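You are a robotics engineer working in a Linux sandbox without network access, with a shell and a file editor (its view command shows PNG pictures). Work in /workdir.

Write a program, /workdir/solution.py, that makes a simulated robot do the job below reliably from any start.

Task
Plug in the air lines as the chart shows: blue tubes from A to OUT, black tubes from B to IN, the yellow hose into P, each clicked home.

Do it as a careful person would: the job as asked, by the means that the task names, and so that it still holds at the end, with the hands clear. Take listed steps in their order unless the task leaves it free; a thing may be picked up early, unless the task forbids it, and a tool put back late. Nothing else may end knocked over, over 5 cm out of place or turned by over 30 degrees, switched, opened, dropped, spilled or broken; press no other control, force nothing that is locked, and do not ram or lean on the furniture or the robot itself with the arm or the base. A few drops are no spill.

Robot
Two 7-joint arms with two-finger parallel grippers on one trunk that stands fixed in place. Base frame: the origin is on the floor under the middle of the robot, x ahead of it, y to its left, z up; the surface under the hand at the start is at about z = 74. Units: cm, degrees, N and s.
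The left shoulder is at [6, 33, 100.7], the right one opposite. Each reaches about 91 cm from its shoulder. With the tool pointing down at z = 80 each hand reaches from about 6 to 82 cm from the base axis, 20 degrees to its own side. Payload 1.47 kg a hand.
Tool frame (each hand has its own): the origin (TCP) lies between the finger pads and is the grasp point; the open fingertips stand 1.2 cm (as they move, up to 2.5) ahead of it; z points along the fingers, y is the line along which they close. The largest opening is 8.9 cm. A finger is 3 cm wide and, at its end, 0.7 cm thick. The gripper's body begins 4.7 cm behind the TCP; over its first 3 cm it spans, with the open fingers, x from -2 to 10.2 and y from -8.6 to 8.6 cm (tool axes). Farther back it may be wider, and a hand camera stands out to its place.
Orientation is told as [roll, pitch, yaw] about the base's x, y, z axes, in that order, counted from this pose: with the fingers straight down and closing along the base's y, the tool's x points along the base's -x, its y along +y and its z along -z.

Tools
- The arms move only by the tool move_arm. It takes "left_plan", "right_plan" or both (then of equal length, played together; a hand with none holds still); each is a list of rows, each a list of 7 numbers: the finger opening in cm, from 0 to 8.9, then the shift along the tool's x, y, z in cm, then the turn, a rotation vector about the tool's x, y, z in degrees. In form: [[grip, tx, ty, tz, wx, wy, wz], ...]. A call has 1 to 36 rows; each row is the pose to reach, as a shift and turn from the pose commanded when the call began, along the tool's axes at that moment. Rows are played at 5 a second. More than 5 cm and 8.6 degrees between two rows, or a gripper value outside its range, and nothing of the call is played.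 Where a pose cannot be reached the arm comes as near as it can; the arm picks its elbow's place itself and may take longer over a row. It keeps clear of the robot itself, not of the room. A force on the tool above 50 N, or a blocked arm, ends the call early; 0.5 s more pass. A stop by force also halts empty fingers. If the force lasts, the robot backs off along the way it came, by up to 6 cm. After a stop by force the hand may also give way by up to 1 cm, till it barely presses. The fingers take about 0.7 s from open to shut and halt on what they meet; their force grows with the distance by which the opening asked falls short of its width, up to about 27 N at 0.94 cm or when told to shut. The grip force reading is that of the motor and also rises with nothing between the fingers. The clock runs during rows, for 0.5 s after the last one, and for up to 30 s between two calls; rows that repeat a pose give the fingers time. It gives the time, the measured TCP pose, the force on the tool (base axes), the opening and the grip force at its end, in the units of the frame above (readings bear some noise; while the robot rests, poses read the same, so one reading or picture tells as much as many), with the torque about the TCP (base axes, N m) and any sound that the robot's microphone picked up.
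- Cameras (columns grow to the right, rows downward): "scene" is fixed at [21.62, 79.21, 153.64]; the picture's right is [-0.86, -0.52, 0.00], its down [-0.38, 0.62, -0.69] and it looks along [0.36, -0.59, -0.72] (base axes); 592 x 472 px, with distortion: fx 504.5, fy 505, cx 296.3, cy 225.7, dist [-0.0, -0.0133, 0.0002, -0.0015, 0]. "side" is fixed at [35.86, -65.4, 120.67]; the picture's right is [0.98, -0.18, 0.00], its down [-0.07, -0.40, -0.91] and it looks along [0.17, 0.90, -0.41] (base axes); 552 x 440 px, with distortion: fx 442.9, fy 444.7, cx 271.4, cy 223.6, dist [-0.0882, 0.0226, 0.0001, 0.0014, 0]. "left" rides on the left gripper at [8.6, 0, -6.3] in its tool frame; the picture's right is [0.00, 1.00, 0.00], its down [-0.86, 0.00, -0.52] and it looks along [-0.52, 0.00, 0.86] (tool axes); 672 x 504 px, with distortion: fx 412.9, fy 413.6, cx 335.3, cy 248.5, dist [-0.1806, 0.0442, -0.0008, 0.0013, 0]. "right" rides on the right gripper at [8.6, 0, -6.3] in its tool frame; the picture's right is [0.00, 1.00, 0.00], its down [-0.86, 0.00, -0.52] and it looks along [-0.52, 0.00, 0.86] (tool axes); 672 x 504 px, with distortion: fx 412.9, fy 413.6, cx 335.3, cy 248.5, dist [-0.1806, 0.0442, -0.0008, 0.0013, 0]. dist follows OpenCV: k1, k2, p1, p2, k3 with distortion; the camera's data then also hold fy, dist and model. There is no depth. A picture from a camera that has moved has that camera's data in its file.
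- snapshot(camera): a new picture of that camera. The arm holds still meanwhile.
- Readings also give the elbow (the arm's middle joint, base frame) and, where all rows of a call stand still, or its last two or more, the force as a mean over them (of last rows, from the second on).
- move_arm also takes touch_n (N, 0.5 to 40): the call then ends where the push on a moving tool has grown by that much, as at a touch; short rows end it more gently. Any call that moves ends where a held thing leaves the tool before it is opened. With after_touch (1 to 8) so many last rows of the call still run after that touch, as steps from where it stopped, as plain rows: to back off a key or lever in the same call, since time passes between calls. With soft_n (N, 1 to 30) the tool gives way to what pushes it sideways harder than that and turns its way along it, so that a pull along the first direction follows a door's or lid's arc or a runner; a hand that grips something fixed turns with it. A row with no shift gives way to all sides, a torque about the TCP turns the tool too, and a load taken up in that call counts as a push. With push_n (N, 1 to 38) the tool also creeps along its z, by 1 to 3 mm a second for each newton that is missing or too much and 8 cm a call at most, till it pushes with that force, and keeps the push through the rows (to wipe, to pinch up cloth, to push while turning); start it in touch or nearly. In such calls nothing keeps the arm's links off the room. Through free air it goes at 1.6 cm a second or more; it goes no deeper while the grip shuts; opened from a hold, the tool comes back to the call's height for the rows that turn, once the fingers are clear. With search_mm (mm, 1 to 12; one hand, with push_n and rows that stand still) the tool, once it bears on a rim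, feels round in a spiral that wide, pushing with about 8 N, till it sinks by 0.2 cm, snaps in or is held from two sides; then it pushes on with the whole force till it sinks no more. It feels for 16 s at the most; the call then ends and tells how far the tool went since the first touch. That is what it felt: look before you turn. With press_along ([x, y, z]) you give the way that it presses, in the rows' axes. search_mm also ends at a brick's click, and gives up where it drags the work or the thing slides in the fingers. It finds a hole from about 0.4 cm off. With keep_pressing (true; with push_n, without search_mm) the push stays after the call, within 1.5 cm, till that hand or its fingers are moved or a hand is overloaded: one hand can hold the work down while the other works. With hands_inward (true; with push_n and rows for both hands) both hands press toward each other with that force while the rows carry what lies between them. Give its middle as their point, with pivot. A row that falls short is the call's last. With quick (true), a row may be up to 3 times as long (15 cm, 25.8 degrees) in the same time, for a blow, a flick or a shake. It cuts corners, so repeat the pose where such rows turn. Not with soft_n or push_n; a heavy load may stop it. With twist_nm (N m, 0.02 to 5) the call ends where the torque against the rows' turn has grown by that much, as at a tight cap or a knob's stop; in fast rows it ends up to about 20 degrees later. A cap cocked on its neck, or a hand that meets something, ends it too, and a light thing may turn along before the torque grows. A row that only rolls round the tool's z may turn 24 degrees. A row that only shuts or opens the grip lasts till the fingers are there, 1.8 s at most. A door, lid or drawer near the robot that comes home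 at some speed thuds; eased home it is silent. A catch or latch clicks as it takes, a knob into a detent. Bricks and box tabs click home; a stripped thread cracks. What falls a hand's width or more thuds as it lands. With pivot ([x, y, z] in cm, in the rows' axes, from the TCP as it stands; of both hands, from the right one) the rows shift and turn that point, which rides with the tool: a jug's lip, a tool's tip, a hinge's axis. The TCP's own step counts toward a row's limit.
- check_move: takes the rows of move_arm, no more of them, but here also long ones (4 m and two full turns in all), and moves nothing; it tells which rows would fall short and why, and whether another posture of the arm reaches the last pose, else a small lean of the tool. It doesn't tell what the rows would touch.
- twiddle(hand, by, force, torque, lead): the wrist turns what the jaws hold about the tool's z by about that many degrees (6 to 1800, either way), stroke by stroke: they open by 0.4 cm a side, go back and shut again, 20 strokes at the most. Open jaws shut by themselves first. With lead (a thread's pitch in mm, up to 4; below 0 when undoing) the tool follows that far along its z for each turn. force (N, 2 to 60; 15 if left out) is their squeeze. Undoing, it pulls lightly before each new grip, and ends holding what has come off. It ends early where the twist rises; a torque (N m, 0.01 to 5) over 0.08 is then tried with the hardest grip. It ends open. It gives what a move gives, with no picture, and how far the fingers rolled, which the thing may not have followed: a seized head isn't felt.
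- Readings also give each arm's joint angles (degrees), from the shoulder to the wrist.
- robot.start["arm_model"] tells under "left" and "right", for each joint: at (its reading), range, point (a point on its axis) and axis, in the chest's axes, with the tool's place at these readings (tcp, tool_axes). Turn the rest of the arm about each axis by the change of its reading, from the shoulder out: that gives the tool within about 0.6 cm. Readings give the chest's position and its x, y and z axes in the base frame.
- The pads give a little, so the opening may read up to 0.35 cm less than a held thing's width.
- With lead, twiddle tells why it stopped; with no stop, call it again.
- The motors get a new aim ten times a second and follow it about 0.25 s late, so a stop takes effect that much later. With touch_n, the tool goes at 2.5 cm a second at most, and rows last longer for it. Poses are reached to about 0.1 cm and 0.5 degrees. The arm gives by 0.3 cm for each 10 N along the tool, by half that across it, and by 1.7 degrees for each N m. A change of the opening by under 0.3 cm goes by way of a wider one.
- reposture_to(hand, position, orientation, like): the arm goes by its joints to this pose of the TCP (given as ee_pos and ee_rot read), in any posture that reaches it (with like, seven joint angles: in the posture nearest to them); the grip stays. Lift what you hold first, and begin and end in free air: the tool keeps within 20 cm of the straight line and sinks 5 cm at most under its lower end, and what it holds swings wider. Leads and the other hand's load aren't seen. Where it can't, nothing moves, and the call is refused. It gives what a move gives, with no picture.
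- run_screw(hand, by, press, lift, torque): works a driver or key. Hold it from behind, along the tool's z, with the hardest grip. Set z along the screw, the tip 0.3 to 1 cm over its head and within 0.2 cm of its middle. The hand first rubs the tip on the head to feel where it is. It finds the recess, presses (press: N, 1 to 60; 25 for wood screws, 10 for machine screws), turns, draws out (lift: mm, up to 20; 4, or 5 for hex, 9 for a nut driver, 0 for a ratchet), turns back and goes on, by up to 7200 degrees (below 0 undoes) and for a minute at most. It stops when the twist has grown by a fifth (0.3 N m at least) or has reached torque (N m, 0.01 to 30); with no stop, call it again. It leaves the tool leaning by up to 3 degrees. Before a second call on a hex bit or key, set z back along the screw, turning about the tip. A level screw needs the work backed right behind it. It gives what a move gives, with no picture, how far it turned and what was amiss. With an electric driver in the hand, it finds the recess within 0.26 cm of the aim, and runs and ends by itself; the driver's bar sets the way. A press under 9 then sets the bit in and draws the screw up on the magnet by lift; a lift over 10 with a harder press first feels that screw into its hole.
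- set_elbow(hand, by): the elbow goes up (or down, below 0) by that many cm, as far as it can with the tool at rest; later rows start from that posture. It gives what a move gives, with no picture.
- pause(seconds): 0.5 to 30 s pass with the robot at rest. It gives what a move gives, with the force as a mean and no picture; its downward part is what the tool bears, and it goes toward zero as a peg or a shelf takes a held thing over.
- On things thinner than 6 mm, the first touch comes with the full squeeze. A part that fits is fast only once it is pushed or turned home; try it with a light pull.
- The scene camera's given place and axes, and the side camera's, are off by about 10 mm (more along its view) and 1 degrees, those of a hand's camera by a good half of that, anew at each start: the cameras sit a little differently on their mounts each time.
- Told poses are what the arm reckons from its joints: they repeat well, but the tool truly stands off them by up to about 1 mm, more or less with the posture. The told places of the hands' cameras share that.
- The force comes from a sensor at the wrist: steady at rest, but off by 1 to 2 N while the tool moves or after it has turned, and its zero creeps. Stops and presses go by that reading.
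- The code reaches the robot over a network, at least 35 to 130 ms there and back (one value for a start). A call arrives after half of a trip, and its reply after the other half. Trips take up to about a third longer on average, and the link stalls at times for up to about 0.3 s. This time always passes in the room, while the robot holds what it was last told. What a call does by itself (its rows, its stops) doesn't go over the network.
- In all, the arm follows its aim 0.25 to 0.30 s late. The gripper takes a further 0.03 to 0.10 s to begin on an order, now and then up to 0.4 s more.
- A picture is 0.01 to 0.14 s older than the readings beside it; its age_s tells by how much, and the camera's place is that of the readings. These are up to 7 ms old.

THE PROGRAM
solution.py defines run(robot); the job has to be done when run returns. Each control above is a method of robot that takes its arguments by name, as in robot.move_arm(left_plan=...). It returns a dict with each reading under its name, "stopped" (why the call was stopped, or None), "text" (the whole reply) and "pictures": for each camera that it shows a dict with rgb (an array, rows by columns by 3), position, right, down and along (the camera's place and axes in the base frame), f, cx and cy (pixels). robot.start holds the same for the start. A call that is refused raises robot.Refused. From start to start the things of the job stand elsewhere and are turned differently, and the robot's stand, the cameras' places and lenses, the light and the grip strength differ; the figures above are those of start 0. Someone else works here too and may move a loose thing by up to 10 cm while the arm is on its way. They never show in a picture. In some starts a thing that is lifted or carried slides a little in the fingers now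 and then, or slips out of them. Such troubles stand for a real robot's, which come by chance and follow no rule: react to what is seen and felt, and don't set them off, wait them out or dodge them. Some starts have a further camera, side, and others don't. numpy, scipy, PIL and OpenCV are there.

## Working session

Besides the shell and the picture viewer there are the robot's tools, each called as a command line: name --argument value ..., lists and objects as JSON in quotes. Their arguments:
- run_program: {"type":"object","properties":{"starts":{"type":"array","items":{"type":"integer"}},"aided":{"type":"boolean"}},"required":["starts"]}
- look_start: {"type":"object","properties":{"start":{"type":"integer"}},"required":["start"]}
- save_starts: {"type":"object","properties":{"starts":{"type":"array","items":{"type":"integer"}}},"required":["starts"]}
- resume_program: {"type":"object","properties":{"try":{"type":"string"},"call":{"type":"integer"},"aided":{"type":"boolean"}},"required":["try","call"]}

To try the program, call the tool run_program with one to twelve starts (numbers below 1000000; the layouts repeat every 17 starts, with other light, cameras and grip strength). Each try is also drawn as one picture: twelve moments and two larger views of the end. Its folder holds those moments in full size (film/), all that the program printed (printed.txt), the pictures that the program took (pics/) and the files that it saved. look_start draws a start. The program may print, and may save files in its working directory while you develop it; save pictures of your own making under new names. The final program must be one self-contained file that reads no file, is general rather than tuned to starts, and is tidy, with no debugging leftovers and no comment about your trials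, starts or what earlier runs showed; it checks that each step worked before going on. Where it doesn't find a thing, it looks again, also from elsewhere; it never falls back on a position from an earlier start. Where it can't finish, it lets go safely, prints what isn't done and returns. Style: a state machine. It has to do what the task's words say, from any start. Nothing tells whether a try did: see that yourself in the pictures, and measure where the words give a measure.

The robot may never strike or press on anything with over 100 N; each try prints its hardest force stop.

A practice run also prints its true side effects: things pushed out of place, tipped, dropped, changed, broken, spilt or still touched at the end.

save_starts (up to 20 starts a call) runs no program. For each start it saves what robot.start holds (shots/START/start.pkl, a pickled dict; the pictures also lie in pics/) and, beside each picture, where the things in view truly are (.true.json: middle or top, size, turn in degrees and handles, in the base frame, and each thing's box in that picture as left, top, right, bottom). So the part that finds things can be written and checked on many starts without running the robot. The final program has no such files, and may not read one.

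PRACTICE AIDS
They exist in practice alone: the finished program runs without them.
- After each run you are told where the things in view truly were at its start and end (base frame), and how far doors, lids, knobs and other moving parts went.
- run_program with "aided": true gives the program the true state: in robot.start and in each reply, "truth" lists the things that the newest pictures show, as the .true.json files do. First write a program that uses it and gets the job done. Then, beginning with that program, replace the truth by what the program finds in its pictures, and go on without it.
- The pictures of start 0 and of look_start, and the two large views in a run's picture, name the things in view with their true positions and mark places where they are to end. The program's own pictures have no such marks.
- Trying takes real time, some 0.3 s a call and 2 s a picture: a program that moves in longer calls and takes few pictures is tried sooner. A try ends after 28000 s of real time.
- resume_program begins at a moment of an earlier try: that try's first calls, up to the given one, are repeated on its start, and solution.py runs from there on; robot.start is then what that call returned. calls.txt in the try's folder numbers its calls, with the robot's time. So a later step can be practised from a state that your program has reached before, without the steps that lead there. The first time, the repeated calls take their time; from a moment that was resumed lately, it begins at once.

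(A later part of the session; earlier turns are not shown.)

run_program --starts '[119,120,121,122,123,124,125,126,127]' --aided false

```text
start 119: the program ran to its end; ended at 605 s after 277 calls; force stops 0; side effects: none; picture: runs/043_start119/film.png
truly, at the start (base frame, cm): blue air tube middle [38.3, 25.3, 74.4]; blue air plug middle [42.6, 3.3, 74.7], turned -169.0 degrees; blue air plug middle [34.1, 47.2, 74.7], turned 11.0 degrees; black air tube middle [57.2, 34.5, 74.4]; black air plug middle [61.0, 12.5, 74.7], turned -174.0 degrees; black air plug middle [51.8, 56.1, 74.7], turned 14.0 degrees; blue air tube middle [46.9, 12.9, 74.4]; blue air plug middle [43.3, -9.1, 74.7], turned 171.0 degrees; blue air plug middle [50.1, 35.0, 74.7], turned -9.0 degrees; black air tube middle [57.6, 27.7, 74.6]; black air plug middle [54.4, 5.5, 74.7], turned 169.0 degrees; black air plug middle [59.4, 49.9, 74.7], turned -3.0 degrees; yellow air hose middle [50.8, -20.2, 74.8]; yellow air plug middle [59.6, -9.3, 74.8], turned -90.0 degrees
truly, at the end (base frame, cm): blue air tube middle [54.4, 34.5, 78.0]; blue air plug middle [63.9, 48.0, 79.8], turned -90.0 degrees; blue air plug middle [63.8, 20.0, 79.8], turned -91.0 degrees; black air tube middle [52.2, 31.0, 77.7]; black air plug middle [63.9, 36.0, 79.8], turned -90.0 degrees; black air plug middle [63.8, 24.8, 79.8], turned -90.0 degrees; blue air tube middle [52.7, -0.8, 76.8]; blue air plug middle [63.8, -6.0, 79.8], turned -90.0 degrees; blue air plug middle [63.8, 5.2, 79.8], turned -91.0 degrees; black air tube middle [54.9, -3.3, 78.1]; black air plug middle [63.8, -18.0, 79.8], turned -91.0 degrees; black air plug middle [63.8, 10.0, 79.8], turned -90.0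 degrees; yellow air hose middle [56.9, -7.0, 77.6]; yellow air plug middle [63.8, 14.9, 79.8], turned -86.0 degrees; white bottle middle [61.7, -85.5, 85.0], turned -61.0 degrees
All air lines are plugged in.

start 120: the program ran to its end; ended at 604 s after 298 calls; force stops 0; side effects: none; picture: runs/043_start120/film.png
truly, at the start (base frame, cm): blue air tube middle [30.3, 30.1, 74.4]; blue air plug middle [32.8, 7.9, 74.7], turned -174.0 degrees; blue air plug middle [27.8, 52.3, 74.7], turned 6.0 degrees; black air tube middle [46.2, 39.7, 74.7]; black air plug middle [43.6, 17.7, 74.7], turned 168.0 degrees; black air plug middle [47.2, 61.8, 74.7], turned -5.0 degrees; blue air tube middle [46.8, 36.4, 74.7]; blue air plug middle [53.7, 15.5, 74.7], turned -156.0 degrees; blue air plug middle [40.5, 57.8, 74.7], turned 21.0 degrees; black air tube middle [50.4, 31.9, 74.4]; black air plug middle [50.1, 9.6, 74.7], turned -179.0 degrees; black air plug middle [50.2, 54.2, 74.7], turned 2.0 degrees; yellow air hose middle [41.5, -10.6, 74.8]; yellow air plug middle [51.5, -1.8, 74.8], turned -97.0 degrees; air line chart middle [77.4, 23.9, 91.6], turned -91.0 degrees
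truly, at the end (base frame, cm): blue air tube middle [42.6, 10.6, 76.9]; blue air plug middle [53.8, 4.0, 79.8], turned -90.0 degrees; blue air plug middle [53.8, 15.2, 79.8], turned -91.0 degrees; black air tube middle [42.2, 39.7, 78.3]; black air plug middle [53.8, 34.8, 79.8], turned 91.0 degrees; black air plug middle [53.9, 46.0, 79.8], turned 90.0 degrees; blue air tube middle [44.2, 43.8, 78.1]; blue air plug middle [53.9, 58.0, 79.8], turned -89.0 degrees; blue air plug middle [53.8, 30.0, 79.8], turned -91.0 degrees; black air tube middle [44.9, 6.7, 78.3]; black air plug middle [53.8, -8.0, 79.8], turned -91.0 degrees; black air plug middle [53.8, 20.0, 79.8], turned -90.0 degrees; yellow air hose middle [46.9, 2.9, 77.7]; yellow air plug middle [53.8, 24.9, 79.8], turned -86.0 degrees; white bottle middle [51.7, -75.5, 85.0], turned -61.0 degrees; white bottle middle [51.4, -80.7, 85.0], turned -90.0 degrees
All air lines are plugged in.

start 121: the program ran to its end; ended at 579 s after 278 calls; force stops 0; side effects: none; picture: runs/043_start121/film.png
truly, at the start (base frame, cm): blue air tube middle [32.1, 9.0, 74.4]; blue air plug middle [34.7, -13.2, 74.7], turned -173.0 degrees; blue air plug middle [29.5, 31.2, 74.7], turned 7.0 degrees; black air tube middle [54.4, 28.7, 74.4]; black air plug middle [56.7, 6.5, 74.7], turned -174.0 degrees; black air plug middle [51.7, 50.9, 74.7], turned 6.0 degrees; blue air tube middle [46.6, 11.6, 74.4]; blue air plug middle [44.9, -10.6, 74.7], turned 176.0 degrees; blue air plug middle [47.9, 34.0, 74.7], turned -4.0 degrees; black air tube middle [51.7, 20.5, 74.4]; black air plug middle [53.8, -1.8, 74.7], turned -175.0 degrees; black air plug middle [49.5, 42.7, 74.7], turned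 5.0 degrees; yellow air hose middle [46.2, -25.8, 74.8]; yellow air plug middle [55.7, -15.5, 74.8], turned -88.0 degrees
truly, at the end (base frame, cm): blue air tube middle [47.6, -4.4, 76.9]; blue air plug middle [58.8, -11.0, 79.8], turned -90.0 degrees; blue air plug middle [58.8, 0.2, 79.8], turned -91.0 degrees; black air tube middle [50.0, -8.0, 78.3]; black air plug middle [58.8, -23.0, 79.8], turned -91.0 degrees; black air plug middle [58.8, 5.0, 79.8], turned -89.0 degrees; blue air tube middle [49.5, 28.8, 78.1]; blue air plug middle [58.8, 15.0, 79.8], turned -91.0 degrees; blue air plug middle [58.8, 43.0, 79.8], turned -89.0 degrees; black air tube middle [47.3, 24.6, 77.8]; black air plug middle [58.8, 31.0, 79.8], turned -90.0 degrees; black air plug middle [58.8, 19.8, 79.8], turned -90.0 degrees; yellow air hose middle [51.9, -12.0, 77.8]; yellow air plug middle [58.8, 9.9, 79.8], turned -86.0 degrees; white bottle middle [56.7, -90.5, 85.0], turned -61.0 degrees
All air lines are plugged in.

start 122: the program ran to its end; ended at 588 s after 274 calls; force stops 0; side effects: none; picture: runs/043_start122/film.png
truly, at the start (base frame, cm): blue air tube middle [32.4, 32.5, 74.4]; blue air plug middle [35.3, 10.3, 74.7], turned -173.0 degrees; blue air plug middle [29.6, 54.7, 74.7], turned 7.0 degrees; black air tube middle [45.7, 44.4, 74.4]; black air plug middle [42.7, 22.3, 74.7], turned 173.0 degrees; black air plug middle [48.4, 66.6, 74.7], turned -7.0 degrees; blue air tube middle [47.5, 24.7, 74.4]; blue air plug middle [44.9, 2.6, 74.7], turned 173.0 degrees; blue air plug middle [49.7, 47.0, 74.7], turned -6.0 degrees; black air tube middle [56.7, 39.3, 74.4]; black air plug middle [58.4, 17.1, 74.7], turned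 -176.0 degrees; black air plug middle [55.0, 61.6, 74.7], turned 4.0 degrees; yellow air hose middle [44.8, -12.1, 74.8]; yellow air plug middle [51.6, 0.9, 74.8], turned -95.0 degrees
truly, at the end (base frame, cm): blue air tube middle [49.4, 44.6, 78.2]; blue air plug middle [58.9, 58.0, 79.8], turned -89.0 degrees; blue air plug middle [58.8, 30.0, 79.8], turned -91.0 degrees; black air tube middle [47.2, 41.0, 77.9]; black air plug middle [58.9, 46.0, 79.8], turned -90.0 degrees; black air plug middle [58.9, 34.8, 79.8], turned -90.0 degrees; blue air tube middle [47.7, 9.0, 76.9]; blue air plug middle [58.8, 3.9, 79.8], turned -89.0 degrees; blue air plug middle [58.8, 15.2, 79.8], turned -91.0 degrees; black air tube middle [49.8, 6.4, 78.1]; black air plug middle [58.8, -8.0, 79.8], turned -91.0 degrees; black air plug middle [58.8, 20.0, 79.8], turned -90.0 degrees; yellow air hose middle [51.8, 2.6, 77.6]; yellow air plug middle [58.8, 24.9, 79.8], turned -87.0 degrees; white bottle middle [56.7, -75.5, 85.0], turned -61.0 degrees; white bottle middle [56.4, -80.7, 85.0], turned -90.0 degrees
All air lines are plugged in.

start 123: the program ran to its end; ended at 669 s after 322 calls; force stops 0; side effects: none; picture: runs/043_start123/film.png
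truly, at the start (base frame, cm): blue air tube middle [43.0, 31.3, 74.6]; blue air plug middle [45.4, 9.1, 74.7], turned -174.0 degrees; blue air plug middle [41.9, 53.5, 74.7], turned -1.0 degrees; black air tube middle [42.2, 18.9, 74.4]; black air plug middle [39.4, -3.3, 74.7], turned 176.0 degrees; black air plug middle [47.7, 40.4, 74.7], turned -22.0 degrees; blue air tube middle [55.9, 30.0, 74.6]; blue air plug middle [50.9, 8.4, 74.7], turned 171.0 degrees; blue air plug middle [61.9, 51.6, 74.7], turned -17.0 degrees; black air tube middle [53.7, 17.7, 74.4]; black air plug middle [49.5, -3.3, 74.7], turned 152.0 degrees; black air plug middle [46.2, 36.7, 75.5], turned 39.0 degrees; yellow air hose middle [50.6, -23.3, 74.8]; yellow air plug middle [59.4, -15.0, 74.8], turned -90.0 degrees
truly, at the end (base frame, cm): blue air tube middle [52.6, 0.5, 76.8]; blue air plug middle [63.8, -6.1, 79.7], turned -90.0 degrees; blue air plug middle [63.8, 5.2, 79.8], turned -91.0 degrees; black air tube middle [55.1, -3.0, 78.2]; black air plug middle [63.8, -18.0, 79.8], turned -90.0 degrees; black air plug middle [63.8, 10.0, 79.8], turned -90.0 degrees; blue air tube middle [54.2, 33.9, 77.9]; blue air plug middle [63.9, 48.0, 79.8], turned -90.0 degrees; blue air plug middle [63.9, 20.0, 79.8], turned -91.0 degrees; black air tube middle [52.3, 29.5, 77.8]; black air plug middle [63.9, 36.0, 79.8], turned -90.0 degrees; black air plug middle [63.9, 24.8, 79.8], turned -90.0 degrees; yellow air hose middle [56.9, -6.9, 77.7]; yellow air plug middle [63.8, 14.9, 79.8], turned -86.0 degrees
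All air lines are plugged in.

start 124: the program ran to its end; ended at 592 s after 287 calls; force stops 0; side effects: none; picture: runs/043_start124/film.png
truly, at the start (base frame, cm): blue air tube middle [36.9, 10.4, 74.4]; blue air plug middle [37.9, -11.9, 74.7], turned -178.0 degrees; blue air plug middle [36.0, 32.8, 74.7], turned 2.0 degrees; black air tube middle [39.9, 23.6, 74.4]; black air plug middle [41.7, 1.3, 74.7], turned -175.0 degrees; black air plug middle [37.7, 45.9, 74.7], turned 5.0 degrees; blue air tube middle [56.5, 17.1, 74.4]; blue air plug middle [56.1, -5.2, 74.7], turned 180.0 degrees; blue air plug middle [56.4, 39.5, 74.7], turned 0.0 degrees; black air tube middle [52.0, 20.8, 74.4]; black air plug middle [52.3, -1.5, 74.7], turned -179.0 degrees; black air plug middle [51.7, 43.2, 74.7], turned 1.0 degrees; yellow air hose middle [46.7, -27.9, 74.8]; yellow air plug middle [57.1, -19.3, 74.8], turned -84.0 degrees
truly, at the end (base frame, cm): blue air tube middle [47.6, -4.4, 76.9]; blue air plug middle [58.8, -11.0, 79.8], turned -90.0 degrees; blue air plug middle [58.8, 0.2, 79.8], turned -90.0 degrees; black air tube middle [47.2, 26.0, 77.9]; black air plug middle [58.8, 31.0, 79.8], turned -90.0 degrees; black air plug middle [58.8, 19.8, 79.8], turned -90.0 degrees; blue air tube middle [49.1, 28.7, 78.1]; blue air plug middle [58.9, 43.0, 79.8], turned -89.0 degrees; blue air plug middle [58.8, 15.0, 79.8], turned -91.0 degrees; black air tube middle [49.9, -8.5, 78.2]; black air plug middle [58.8, -23.0, 79.8], turned -91.0 degrees; black air plug middle [58.8, 5.0, 79.8], turned -90.0 degrees; yellow air hose middle [51.8, -12.0, 77.6]; yellow air plug middle [58.8, 9.8, 79.8], turned -86.0 degrees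; white bottle middle [56.7, -90.5, 85.0], turned -61.0 degrees
All air lines are plugged in.

start 125: the program ran to its end; ended at 764 s after 357 calls; force stops 0; side effects: none; picture: runs/043_start125/film.png
truly, at the start (base frame, cm): blue air tube middle [43.6, 25.7, 74.4]; blue air plug middle [39.3, 3.7, 74.7], turned 171.0 degrees; blue air plug middle [48.9, 47.4, 74.7], turned -13.0 degrees; black air tube middle [43.9, 11.7, 74.4]; black air plug middle [39.9, -10.3, 74.7], turned 171.0 degrees; black air plug middle [46.8, 33.9, 74.7], turned -4.0 degrees; blue air tube middle [59.4, 15.5, 74.4]; blue air plug middle [64.0, -6.1, 74.7], turned -175.0 degrees; blue air plug middle [49.7, 35.3, 74.7], turned 33.0 degrees; black air tube middle [56.8, 18.2, 74.6]; black air plug middle [57.0, -4.1, 74.7], turned -175.0 degrees; black air plug middle [57.8, 40.5, 74.7], turned -3.0 degrees; yellow air hose middle [51.9, -24.2, 74.8]; yellow air plug middle [62.3, -13.8, 74.8], turned -91.0 degrees
truly, at the end (base frame, cm): blue air tube middle [52.8, -5.5, 76.9]; blue air plug middle [63.8, -11.1, 79.8], turned -89.0 degrees; blue air plug middle [63.8, 0.2, 79.8], turned -91.0 degrees; black air tube middle [55.0, -8.1, 78.3]; black air plug middle [63.8, -23.0, 79.8], turned -91.0 degrees; black air plug middle [63.8, 5.0, 79.8], turned -89.0 degrees; blue air tube middle [54.6, 28.7, 77.9]; blue air plug middle [63.8, 15.0, 79.8], turned -91.0 degrees; blue air plug middle [63.9, 43.0, 79.8], turned -90.0 degrees; black air tube middle [52.3, 24.5, 77.7]; black air plug middle [63.9, 31.0, 79.8], turned -90.0 degrees; black air plug middle [63.9, 19.8, 79.8], turned -90.0 degrees; yellow air hose middle [56.9, -12.0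, 77.7]; yellow air plug middle [63.8, 9.9, 79.8], turned -86.0 degrees
put_down: the right hand lost its hold
All air lines are plugged in.

start 126: the program ran to its end; ended at 560 s after 270 calls; force stops 0; side effects: none; picture: runs/043_start126/film.png
truly, at the start (base frame, cm): blue air tube middle [39.8, 28.8, 74.5]; blue air plug middle [37.3, 6.6, 74.8], turned 173.0 degrees; blue air plug middle [41.4, 51.1, 74.7], turned -3.0 degrees; black air tube middle [37.0, 15.6, 74.4]; black air plug middle [41.9, -6.3, 74.7], turned -167.0 degrees; black air plug middle [31.8, 37.3, 74.7], turned 13.0 degrees; blue air tube middle [44.4, 8.7, 74.4]; blue air plug middle [43.5, -13.6, 74.7], turned 178.0 degrees; blue air plug middle [44.8, 31.1, 74.7], turned -2.0 degrees; black air tube middle [50.2, 20.4, 74.4]; black air plug middle [53.3, -1.7, 74.7], turned -172.0 degrees; black air plug middle [47.1, 42.6, 74.7], turned 8.0 degrees; yellow air hose middle [44.1, -27.4, 74.8]; yellow air plug middle [50.3, -16.3, 74.8], turned -84.0 degrees; air line chart middle [82.4, 8.8, 91.6], turned -90.0 degrees
truly, at the end (base frame, cm): blue air tube middle [49.3, 29.5, 78.2]; blue air plug middle [58.8, 43.0, 79.8], turned -89.0 degrees; blue air plug middle [58.8, 15.0, 79.8], turned -91.0 degrees; black air tube middle [47.2, 26.0, 77.9]; black air plug middle [58.8, 31.0, 79.8], turned -90.0 degrees; black air plug middle [58.8, 19.8, 79.8], turned -89.0 degrees; blue air tube middle [47.7, -5.8, 76.8]; blue air plug middle [58.8, -11.0, 79.7], turned -89.0 degrees; blue air plug middle [58.8, 0.2, 79.8], turned -91.0 degrees; black air tube middle [49.9, -8.3, 78.0]; black air plug middle [58.8, -23.0, 79.8], turned -91.0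 degrees; black air plug middle [58.8, 5.0, 79.7], turned -90.0 degrees; yellow air hose middle [51.9, -11.9, 77.5]; yellow air plug middle [58.8, 9.9, 79.8], turned -86.0 degrees; white bottle middle [56.7, -90.5, 85.0], turned -61.0 degrees
All air lines are plugged in.

start 127: the program ran to its end; ended at 712 s after 350 calls; force stops 0; side effects: none; picture: runs/043_start127/film.png
truly, at the start (base frame, cm): blue air tube middle [36.3, 26.4, 74.4]; blue air plug middle [36.7, 4.1, 74.7], turned -179.0 degrees; blue air plug middle [36.0, 48.8, 74.7], turned 1.0 degrees; black air tube middle [41.9, 23.5, 74.4]; black air plug middle [42.9, 1.1, 74.7], turned -177.0 degrees; black air plug middle [40.6, 45.8, 74.7], turned 3.0 degrees; blue air tube middle [58.8, 36.7, 74.4]; blue air plug middle [58.4, 14.4, 74.7], turned 180.0 degrees; blue air plug middle [58.7, 59.1, 74.7], turned 0.0 degrees; black air tube middle [51.5, 21.6, 74.4]; black air plug middle [52.9, -0.7, 74.7], turned -176.0 degrees; black air plug middle [50.0, 43.9, 74.7], turned 4.0 degrees; yellow air hose middle [46.1, -18.4, 74.8]; yellow air plug middle [55.7, -10.5, 74.8], turned -90.0 degrees
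truly, at the end (base frame, cm): blue air tube middle [47.6, 5.6, 76.8]; blue air plug middle [58.8, -1.0, 79.8], turned -90.0 degrees; blue air plug middle [58.8, 10.2, 79.8], turned -90.0 degrees; black air tube middle [47.2, 36.1, 77.8]; black air plug middle [58.8, 41.0, 79.8], turned -90.0 degrees; black air plug middle [58.8, 29.8, 79.8], turned -90.0 degrees; blue air tube middle [49.2, 38.9, 78.0]; blue air plug middle [58.8, 53.0, 79.8], turned -90.0 degrees; blue air plug middle [58.8, 25.0, 79.8], turned -91.0 degrees; black air tube middle [49.9, 1.6, 78.2]; black air plug middle [58.8, -13.0, 79.8], turned -90.0 degrees; black air plug middle [58.8, 15.0, 79.8], turned -90.0 degrees; yellow air hose middle [51.8, -2.0, 77.7]; yellow air plug middle [58.8, 19.9, 79.8], turned -86.0 degrees; white bottle middle [56.7, -80.5, 85.0], turned -61.0 degrees; white bottle middle [56.5, -85.7, 85.0], turned -90.0 degrees
put_down: the left hand lost its hold
All air lines are plugged in.
```

```bash
cd /workdir; ls; wc -l src/*.py; cat mk.sh; ls runs | tail -15
```

```text
__pycache__
cal1.py
cal2.py
cu.py
dev2.py
devlib.py
drag.py
e1.py
e2.py
e3.py
e4.py
e5.py
ed.py
eval.pkl
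geo.py
ins.py
kin.py
land.py
lay.py
lg.py
mk.sh
mkcase.py
mkres.py
mont.py
o1.py
old_solution_mod.py
pics
pr.py
runs
sh.py
shots
show.py
solution.py
src
src_v024
src_v038
src_v043
start0
t_bench.py
t_crop.py
t_cu2.py
t_edge.py
t_empty.py
t_empty2.py
t_eval.py
t_feat.py
t_hand.py
t_miss.py
t_over.py
t_path.py
t_plug.py
t_port.py
t_time.py
t_unw.py
view
x1.py
x2.py
  239 src/a_head.py
  164 src/b_plugs.py
  215 src/c_hand.py
  152 src/d_plan.py
   22 src/dev.py
   30 src/dev_run.py
  419 src/e_job.py
    3 src/t_cases.py
   28 src/t_drop.py
   14 src/t_ins.py
   32 src/t_land.py
   14 src/t_res.py
   20 src/t_swing.py
 1352 total
#!/bin/bash
cd /workdir
if [ "$1" = final ]; then cat src/a_head.py src/b_plugs.py src/c_hand.py src/d_plan.py src/e_job.py > solution.py
else cat src/a_head.py src/b_plugs.py src/c_hand.py src/d_plan.py src/e_job.py src/dev.py src/dev_run.py "$@" > solution.py; fi
python3 -m py_compile solution.py
038_start78
038_start79
039_start75
040_start70
041_start74
042_start71
043_start119
043_start120
043_start121
043_start122
043_start123
043_start124
043_start125
043_start126
043_start127
```

```bash
cd /workdir; cat src/a_head.py src/b_plugs.py
```

```text
"""Plug in the air lines of a pneumatic bench as its chart shows.

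Lengths are in cm, angles in degrees and forces in N.  Most work is done in the bench frame:
its origin is on the table under the mouth of port P, x points into the ports and z up.
"""
import itertools
from collections import namedtuple
from contextlib import suppress
from copy import copy
from dataclasses import dataclass, replace
from enum import Enum, auto

import cv2
import numpy as np
from scipy import ndimage
from scipy.optimize import least_squares
from scipy.spatial import cKDTree
from scipy.spatial.transform import Rotation

# The equipment, in the bench frame.
NOMINAL_TABLE_Z = 74.0
PORT_HEIGHT = 5.8
PORT_Y = {"pusher OUT": 33.0, "pusher IN": 21.0, "1B": 9.8, "1A": 5.0, "P": 0.0,
          "2B": -5.0, "2A": -9.8, "lifter OUT": -21.0, "lifter IN": -33.0}
PORT_MOUTHS = np.array([[0.0, y, PORT_HEIGHT] for y in PORT_Y.values()])
AIR_OUTLET = np.array([1.8, -42.5])
TABLE_FRONT, TABLE_SIDE = -36.0, 64.0
TUBE_LENGTH = 40.0
SEATED_NECK = -3.3          # x of the neck of a plug that is home
LOOP_FRONT = -21.0          # x up to which a finished line hangs over the table
# Boxes that reach back from a front face: (front x, right y, left y, bottom z, top z).
BLOCKS = [(0.9, -47.0, 37.0, 0.0, 0.5), (2.2, -12.3, 12.3, 0.0, 9.6), (3.2, -9.5, 9.5, 9.6, 13.0),
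          (2.2, 19.2, 34.8, 0.0, 9.6), (2.2, -34.8, -19.2, 0.0, 9.6), (2.2, -46.0, -39.0, 0.0, 14.0),
          (11.0, -25.0, 25.0, 0.0, 36.0)]

# The lines of the chart, in the order of the task.
Line = namedtuple("Line", "colour ports")
LINES = [Line("blue", ("2A", "lifter OUT")), Line("blue", ("1A", "pusher OUT")),
         Line("black", ("2B", "lifter IN")), Line("black", ("1B", "pusher IN")), Line("yellow", ("P",))]
COLOURS = ("blue", "black", "yellow")
PLUG_RADIUS = {"blue": 0.75, "black": 0.75, "yellow": 0.87}
AXIS_HEIGHT = 0.75          # of a plug that lies on the table
BODY_GRIP, TUBE_GRIP = 1.05, -2.4           # where to hold, ahead of a plug's neck
PARTING_SLIDE = 5.5         # from a place just beyond a plug's stem back to its body

# The robot.
SHOULDER = np.array([6.0, 33.0, 100.7])     # the left one, in the base frame
PARKING = np.array([30.0, 62.0, 103.0])     # for the left hand, out of the way ...
RESTING = np.array([35.0, 30.0, 105.0])     # ... and in free air over the table
UPPER_ARM, FOREARM, WRIST_OFFSET, WRIST_LENGTH = 29.8, 35.1, 7.6, 24.7
TOOL_DOWN = np.diag([-1.0, 1.0, -1.0])
CAMERA_MOUNT = np.array([8.6, 0.0, -6.3])
ARM_STIFFNESS = 22.0        # N per cm, across the fingers
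WIDE_OPEN, HALF_OPEN, NARROW_OPEN = 8.9, 5.0, 2.8
FINGERTIP = 2.5             # ahead of the TCP, with the fingers nearly shut
GRIP_POINT = FINGERTIP - AXIS_HEIGHT        # where the axis of a plug taken off the table lies
TRAVEL_HEIGHT, HOVER_HEIGHT = 17.0, 12.5
PORT_APPROACH = -4.0        # x of the grip point, with the stem just short of the port ...
PORT_HOME = -2.0            # ... and with the plug home
HANG_HEIGHT = 49.0          # of the grip point, with a tube hanging clear of the table
HANG_OFFSET = 9.7           # how far behind the grip point the tube's free end then hangs
LANDING_SKID = 1.0          # how far it skids toward the robot as it is set down
SWING_ROWS = 6              # the period of a hanging tube, in rows


def heading(yaw):
    return np.array([np.cos(np.radians(yaw)), np.sin(np.radians(yaw))])


def wrap(angle):
    return (angle + 180.0) % 360.0 - 180.0


def ramp(values, low, high):
    return np.clip((values - low) / (high - low), 0.0, 1.0)


class Frame:
    """An upright frame, given by its origin and yaw in the base frame."""

    def __init__(self, origin=(0.0, 0.0, 0.0), yaw=0.0):
        self.origin = np.array(origin, float)
        self.yaw = yaw
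        self.axes = Rotation.from_euler("z", yaw, degrees=True).as_matrix()

    def to_base(self, points):
        return np.asarray(points) @ self.axes.T + self.origin

    def from_base(self, points):
        return (np.asarray(points) - self.origin) @ self.axes


class View:
    """A picture whose camera pose is corrected for its mounting error and put in a frame."""

    def __init__(self, picture, error=np.zeros(6), frame=Frame()):
        axes = np.array([picture["right"], picture["down"], picture["along"]], float).T
        self.rgb = picture["rgb"]
        self.centre = frame.from_base(picture["position"] + axes @ error[:3])
        self.axes = frame.axes.T @ axes @ Rotation.from_rotvec(error[3:]).as_matrix()
        self.focal = np.array([picture["f"], picture.get("fy", picture["f"])])
        self.middle = np.array([picture["cx"], picture["cy"]])
        self.dist = np.array(picture.get("dist", np.zeros(5)), float)

    def project(self, points):
        """Pixels of the points; those far outside the field of view get a large negative one."""
        local = (np.asarray(points) - self.centre) @ self.axes
        depth = np.maximum(local[..., 2], 1e-3)
        x, y = local[..., 0] / depth, local[..., 1] / depth
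        r2 = x * x + y * y
        k1, k2, p1, p2, k3 = self.dist
        radial = 1 + r2 * (k1 + r2 * (k2 + r2 * k3))
        bent = np.stack([x * radial + 2 * p1 * x * y + p2 * (r2 + 2 * x * x),
                         y * radial + 2 * p2 * x * y + p1 * (r2 + 2 * y * y)], -1)
        return np.where((r2 < 2.0)[..., None], bent * self.focal + self.middle, -1000.0)

    def back_project(self, pixels, height):
        """Where the pixels' rays meet the level plane at that height."""
        matrix = np.array([[self.focal[0], 0, self.middle[0]], [0, self.focal[1], self.middle[1]], [0, 0, 1]])
        flat = cv2.undistortPoints(np.array(pixels, float).reshape(-1, 1, 2), matrix, self.dist)[:, 0]
        rays = np.c_[flat, np.ones(len(flat))] @ self.axes.T
        return self.centre + rays * ((height - self.centre[2]) / rays[:, 2:])

    def sample(self, points):
        """Colours at a 2-D array of points, and whether each is in the picture."""
        pixels = self.project(points).astype(np.float32)
        rows, columns = self.rgb.shape[:2]
        inside = ((pixels >= 1) & (pixels <= [columns - 2, rows - 2])).all(-1)
        return cv2.remap(self.rgb, pixels, None, cv2.INTER_LINEAR).astype(np.float32), inside


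# ---------------------------------------------------------------------------------------------
# Finding the ports

def port_holes(rgb):
    """Pixel centres of the dark holes inside blue rings."""
    image = rgb.astype(np.float32)
    smooth = cv2.GaussianBlur(image, (0, 0), 0.7) + 4
    blueness = np.log(smooth[..., 2] / smooth[..., 0])
    cast = np.median(blueness)
    blue = blueness - cast > 0.62
    excess = image[..., 2] - image[..., 0] * np.exp(cast)
    discs, _ = ndimage.label(ndimage.binary_fill_holes(blue))
    centres = []
    for index, (rows, columns) in enumerate(ndimage.find_objects(discs), 1):
        if min(rows.start, columns.start) < 1 or rows.stop >= rgb.shape[0] or columns.stop >= rgb.shape[1]:
            continue
        disc = discs[rows, columns] == index
        hole = disc & ~blue[rows, columns]
        if hole.sum() < 4 or not 0.03 < hole.sum() / disc.sum() < 0.5 or disc.mean() < 0.5:
            continue
        hole = ndimage.binary_dilation(hole, np.ones((3, 3)), iterations=2 if hole.sum() > 60 else 1)
        patch = excess[rows, columns]
        ring = patch[disc & ~hole]
        if len(ring):
            weight = np.clip(1 - patch / (0.75 * np.median(ring)), 0, 0.66) * hole
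            if weight.any():
                row, column = ndimage.center_of_mass(weight)
                centres.append((columns.start + column, rows.start + row))
    return np.array(centres).reshape(-1, 2)


def empty_ports(view):
    """The ports whose holes show in a calibrated view."""
    holes = port_holes(view.rgb)
    reaches = 0.5 * view.focal[0] / np.linalg.norm(PORT_MOUTHS - view.centre, axis=1)
    return {port for port, pixel, reach in zip(PORT_Y, view.project(PORT_MOUTHS), reaches)
            if (np.linalg.norm(holes - pixel, axis=1) < reach).any()}


def guess_bench(pictures):
    """Match the row of ports to the rings in uncalibrated pictures; None if it is unclear."""
    height = NOMINAL_TABLE_Z + PORT_HEIGHT
    rings = [View(picture).back_project(holes, height)[:, :2]
             for picture in pictures for holes in [port_holes(picture["rgb"])] if len(holes)]
    if not rings:
        return None
    rings = np.concatenate(rings)
    guesses = []
    for ring, port_y, yaw in itertools.product(rings, PORT_Y.values(), range(-30, 31, 2)):
        along = heading(yaw + 90)
        origin = ring - port_y * along
        ports = origin + PORT_MOUTHS[:, 1:2] * along
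        misses = np.linalg.norm(ports[:, None] - rings, axis=2).min(1)
        guesses.append((np.exp(-(misses / 2.2) ** 2).sum(), origin, yaw))
    score, origin, yaw = max(guesses, key=lambda guess: guess[0])
    rival = max((s for s, o, _ in guesses if np.linalg.norm(o - origin) > 4.0), default=0.0)
    if score < 4.5 or score - rival < 0.8:
        return None
    return Frame((*origin, NOMINAL_TABLE_Z), yaw)


def match_holes(view, holes):
    """Pairs (port index, pixel) under the common shift that explains the most holes."""
    expected = view.project(PORT_MOUTHS)
    offsets = holes[:, None] - expected
    reach = 1.3 * view.focal[0] / np.linalg.norm(PORT_MOUTHS - view.centre, axis=1)
    best = []
    for hole, port in zip(*np.nonzero(np.linalg.norm(offsets, axis=2) < 2.5 * reach)):
        close = np.linalg.norm(offsets - offsets[hole, port], axis=2) < reach
        merit = close.sum() - np.linalg.norm(offsets[hole, port]) / reach[port] / 3
        best.append((merit, [(p, holes[h]) for h, p in zip(*np.nonzero(close))]))
    return max(best, key=lambda option: option[0])[1] if best else []


def adjust_bundle(shots, bench, errors):
    """Fit the bench's pose and both hand cameras' mounting errors to the port holes.

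    shots are (side, picture) pairs.  Returns the bench, the errors and, for each side, in how
    many pictures at least three holes agree with the fit.
    """
    sides = list(errors)
    seen = []
    for side, picture in shots:
        pairs = match_holes(View(picture, errors[side], bench), port_holes(picture["rgb"]))
        if len(pairs) >= 2:
            seen.append((sides.index(side), picture, [p for p, _ in pairs], np.array([h for _, h in pairs])))
    mount_spread = np.repeat([0.6, 0.012], 3)
    pose_spread = np.repeat([0.04, 0.001], 3)

    def misses(x):
        ports = Frame(x[:3], x[3]).to_base(PORT_MOUTHS)
        mounts, wobbles = x[4:16].reshape(2, 6), x[16:].reshape(-1, 6)
        return [View(picture, mounts[hand] * mount_spread + wobble * pose_spread).project(ports[which]) - pixels
                for (hand, picture, which, pixels), wobble in zip(seen, wobbles)]

    def residuals(x):
        return np.concatenate([miss.ravel() / 0.2 for miss in misses(x)] + [x[4:]])

    x = np.concatenate([bench.origin, [bench.yaw], *(errors[side] / mount_spread for side in sides),
                        np.zeros(6 * len(seen))])
    for loss in ("soft_l1", "cauchy"):
        x = least_squares(residuals, x, loss=loss, f_scale=2.0, max_nfev=60).x
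    good = {side: 0 for side in sides}
    for (hand, *_), miss in zip(seen, misses(x)):
        good[sides[hand]] += (np.linalg.norm(miss, axis=1) < 1.0).sum() >= 3
    return Frame(x[:3], x[3]), dict(zip(sides, x[4:16].reshape(2, 6) * mount_spread)), good


# ---------------------------------------------------------------------------------------------
# Finding the plugs

@dataclass(frozen=True, eq=False)
class Plug:
    """A loose plug: where its collar meets its metal body, and the way its stem points."""
    colour: str
    neck: np.ndarray
    yaw: float
    score: float

    def at(self, ahead):
        return self.neck + ahead * heading(self.yaw)

    def near(self, other, distance, turn):
        return (self.colour == other.colour and np.linalg.norm(self.neck - other.neck) < distance
                and abs(wrap(self.yaw - other.yaw)) < turn)


class TableMap:
    """One hand-camera picture, redrawn as seen from straight above the table."""

    CELL = 0.1

    def __init__(self, view, visible, middle, half_size):
        self.view = view
        self.corner = np.asarray(middle) - half_size
        cells = np.stack(np.meshgrid(*(np.arange(0, 2 * half, self.CELL) for half in half_size), indexing="ij"), -1)
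        x, y = np.moveaxis(cells + self.corner, -1, 0)
        points = np.stack([x, y, np.full_like(x, AXIS_HEIGHT)], -1)
        colours, inside = view.sample(points)
        self.in_sight = inside & visible(points) & ((x < 0.6) | (y > 39.0) & (x < 15.0))
        self.valid = self.in_sight & (x > TABLE_FRONT) & (np.abs(y) < TABLE_SIDE)
        logs = np.log(colours + 6)
        logs -= self.background(logs)
        red, green, blue = np.moveaxis(logs, -1, 0)
        self.light = cv2.GaussianBlur(logs.mean(-1), (0, 0), 0.6)
        bluish = ramp(blue - red, 0.2, 0.7)
        yellowish = ramp(red - blue, 0.3, 1.0)
        dark = ramp(-np.maximum(blue, green), 0.25, 0.6) * (1 - bluish) * (1 - yellowish)
        self.layers = {colour: cv2.morphologyEx(layer, cv2.MORPH_CLOSE, np.ones((3, 3))) * self.valid
                       for colour, layer in zip(COLOURS, (bluish, dark, yellowish))}
        self.tubes = np.minimum(sum(self.layers.values()), 1)

    def background(self, logs):
        """The bare table's shading: a wide median, with unseen parts filled from their nearest."""
        coarse, known = logs[::4, ::4], ndimage.binary_erosion(self.valid[::4, ::4])
        if not known.any():
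            return logs
        nearest = ndimage.distance_transform_edt(~known, return_distances=False, return_indices=True)
        filled = np.where(known[..., None], coarse, self.spread(coarse, known)[tuple(nearest)])
        median = cv2.medianBlur(np.clip(filled * 45, 0, 255).astype(np.uint8), 15).astype(np.float32) / 45
        return cv2.resize(cv2.GaussianBlur(median, (0, 0), 1.5), logs.shape[1::-1])

    @staticmethod
    def spread(image, known):
        weight = known.astype(np.float32)
        total = cv2.GaussianBlur(weight, (0, 0), 5) + 1e-6
        return cv2.GaussianBlur(image * weight[..., None], (0, 0), 5) / total[..., None]

    def read(self, layer, necks, yaws, ahead, aside):
        """A layer's values on a grid (ahead x aside) laid over each of the given plug poses."""
        cos, sin = heading(np.asarray(yaws))[:, :, None, None]
        u, v = np.meshgrid(ahead, aside, indexing="ij")
        origin = (np.asarray(necks) - self.corner)[:, :, None, None]
        cells = np.array([origin[:, 0] + u * cos - v * sin, origin[:, 1] + u * sin + v * cos]) / self.CELL
        return ndimage.map_coordinates(layer, cells, order=1, output=np.float32)

    def collar_score(self, layer, necks, yaws):
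        """High where a tube widens to a collar and the colour then ends."""
        tube = self.read(layer, necks, yaws, [-1.5, -1.1, -0.7], [-0.15, 0.0, 0.15]).max(2).min(1)
        collar = self.read(layer, necks, yaws, [-0.2], [-0.42, 0.0, 0.42])[:, 0]
        body = self.read(self.tubes, necks, yaws, [0.35, 0.8, 1.3, 1.9, 2.5], [-0.45, 0.0, 0.45])
        clear = (1 - body[:, :2].max(2).mean(1)) * (1 - body.mean(2).max(1))
        return tube * (collar.mean(1) + collar.min(1)) / 2 * clear

    def body_score(self, necks, yaws):
        """High where straight edges run along both sides of the body and a bright stem follows."""
        strips = self.read(self.light, necks, yaws, np.linspace(0.5, 2.5, 7), np.linspace(-1.2, 1.2, 17))
        slopes = np.diff(strips, axis=2)
        edges = np.maximum(np.abs(slopes.mean(1)) - 0.5 * slopes.std(1), 0)
        sides = np.sqrt(edges[:, :8].sum(1) * edges[:, 8:].sum(1))
        stem = self.read(self.light, necks, yaws, [3.4, 3.7, 4.0], [-0.65, -0.2, 0.0, 0.2, 0.65])
        ridge = (stem[..., 1:4].max(2) - stem[..., ::4].max(2)).mean(1)
        return np.sqrt(sides / (sides + 0.4)) * (0.4 + 0.8 * np.maximum(ridge, 0) / (np.abs(ridge) + 0.08))

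    def plugs(self):
        found = []
        for colour, layer in self.layers.items():
            rim = ndimage.binary_dilation(layer > 0.6, iterations=2) & (layer < 0.8)
            necks = np.argwhere(rim[::2, ::2]) * 2 * self.CELL + self.corner
            if not len(necks):
                continue
            yaws = np.arange(0, 360, 15)
            scores = np.array([self.collar_score(layer, necks, np.full(len(necks), yaw)) for yaw in yaws])
            best = scores.max(0)
            while best.max() > 0.2:
                index = best.argmax()
                found.append(self.refine(colour, necks[index], yaws[scores[:, index].argmax()]))
                best[np.linalg.norm(necks - necks[index], axis=1) < 1.0] = 0
        return [plug for plug in found if plug.score > 0.2 and self.sees(plug)]

    def refine(self, colour, neck, yaw):
        for shift, turn in ((0.1, 6.0), (0.05, 1.5)):
            grid = np.array(list(itertools.product(range(-2, 3), range(-2, 3), range(-4, 5))))
            necks, yaws = neck + grid[:, :2] * shift, yaw + grid[:, 2] * turn
            scores = self.collar_score(self.layers[colour], necks, yaws) * self.body_score(necks, yaws)
            neck, yaw = necks[scores.argmax()], yaws[scores.argmax()]
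        slant = (neck - self.view.centre[:2]) @ heading(yaw) / self.view.centre[2]
        return Plug(colour, neck - 0.65 * slant * heading(yaw), wrap(yaw), float(scores.max()))

    def covered(self):
        """Points of the table that tubes cover; thin shadows are left out."""
        solid = ndimage.binary_opening(self.tubes > 0.6, np.ones((4, 4)))
        return np.argwhere(solid[::2, ::2]) * 2 * self.CELL + self.corner

    def shows(self, plug):
        """Whether the plug's colour still runs up to its neck and ends there."""
        ahead = [-1.0, -0.4, 0.8, 1.3, 1.8, 2.3, 2.8]
        colour = self.read(self.layers[plug.colour], [plug.neck], [plug.yaw], ahead, [-0.25, 0.0, 0.25])[0].max(1)
        return colour[:2].min() > 0.5 and colour[2:].mean() < 0.65

    def sees(self, plug):
        """Whether the whole plug is in sight, with its collar on the table; its body may overhang."""
        return all(self.read(mask.astype(np.float32), [plug.neck], [plug.yaw], ahead, [-0.4, 0.4]).min() > 0.5
                   for mask, ahead in ((self.valid, [-1.0, 0.0]), (self.in_sight, [1.5, 2.5])))


class Survey:
    """What lies on the table, merged from the maps of several pictures."""

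    def __init__(self, maps, filled_ports):
        found = []
        for table in maps:
            seated = [table.view.project([SEATED_NECK, PORT_Y[port], PORT_HEIGHT]) for port in filled_ports]
            for plug in table.plugs():
                pixel = table.view.project([*plug.neck, AXIS_HEIGHT])
                if abs(plug.yaw) > 45 or all(np.linalg.norm(pixel - other) > 25 for other in seated):
                    found.append(plug)
        bodies = []
        for plug in sorted(found, key=lambda plug: -plug.score):
            if not any(plug.near(other, 2.0, 180) for other in bodies):
                bodies.append(plug)
        self.plugs = [plug for plug in bodies if plug.score > 0.3]
        points = [table.covered() for table in maps] + [[AIR_OUTLET]]
        points += [[plug.at(ahead) + aside * heading(plug.yaw + 90)
                    for ahead in np.arange(0, 4.5, 0.4) for aside in (-0.6, 0.6)] for plug in self.plugs]
        self.clutter = cKDTree(np.concatenate(points))

    def of_colour(self, colour):
        return [plug for plug in self.plugs if plug.colour == colour]

    def room(self, points):
        """The least distance from these points to anything that lies on the table."""
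        return self.clutter.query(points)[0].min()

    def without(self, plug):
        """The same survey with that plug and the end of its tube taken away."""
        ahead, aside = np.array([heading(plug.yaw), heading(plug.yaw + 90)]) @ (self.clutter.data - plug.neck).T
        rest = copy(self)
        rest.clutter = cKDTree(self.clutter.data[(np.abs(aside) > 1.3) | (ahead < -6.0) | (ahead > 5.2)])
        return rest
```

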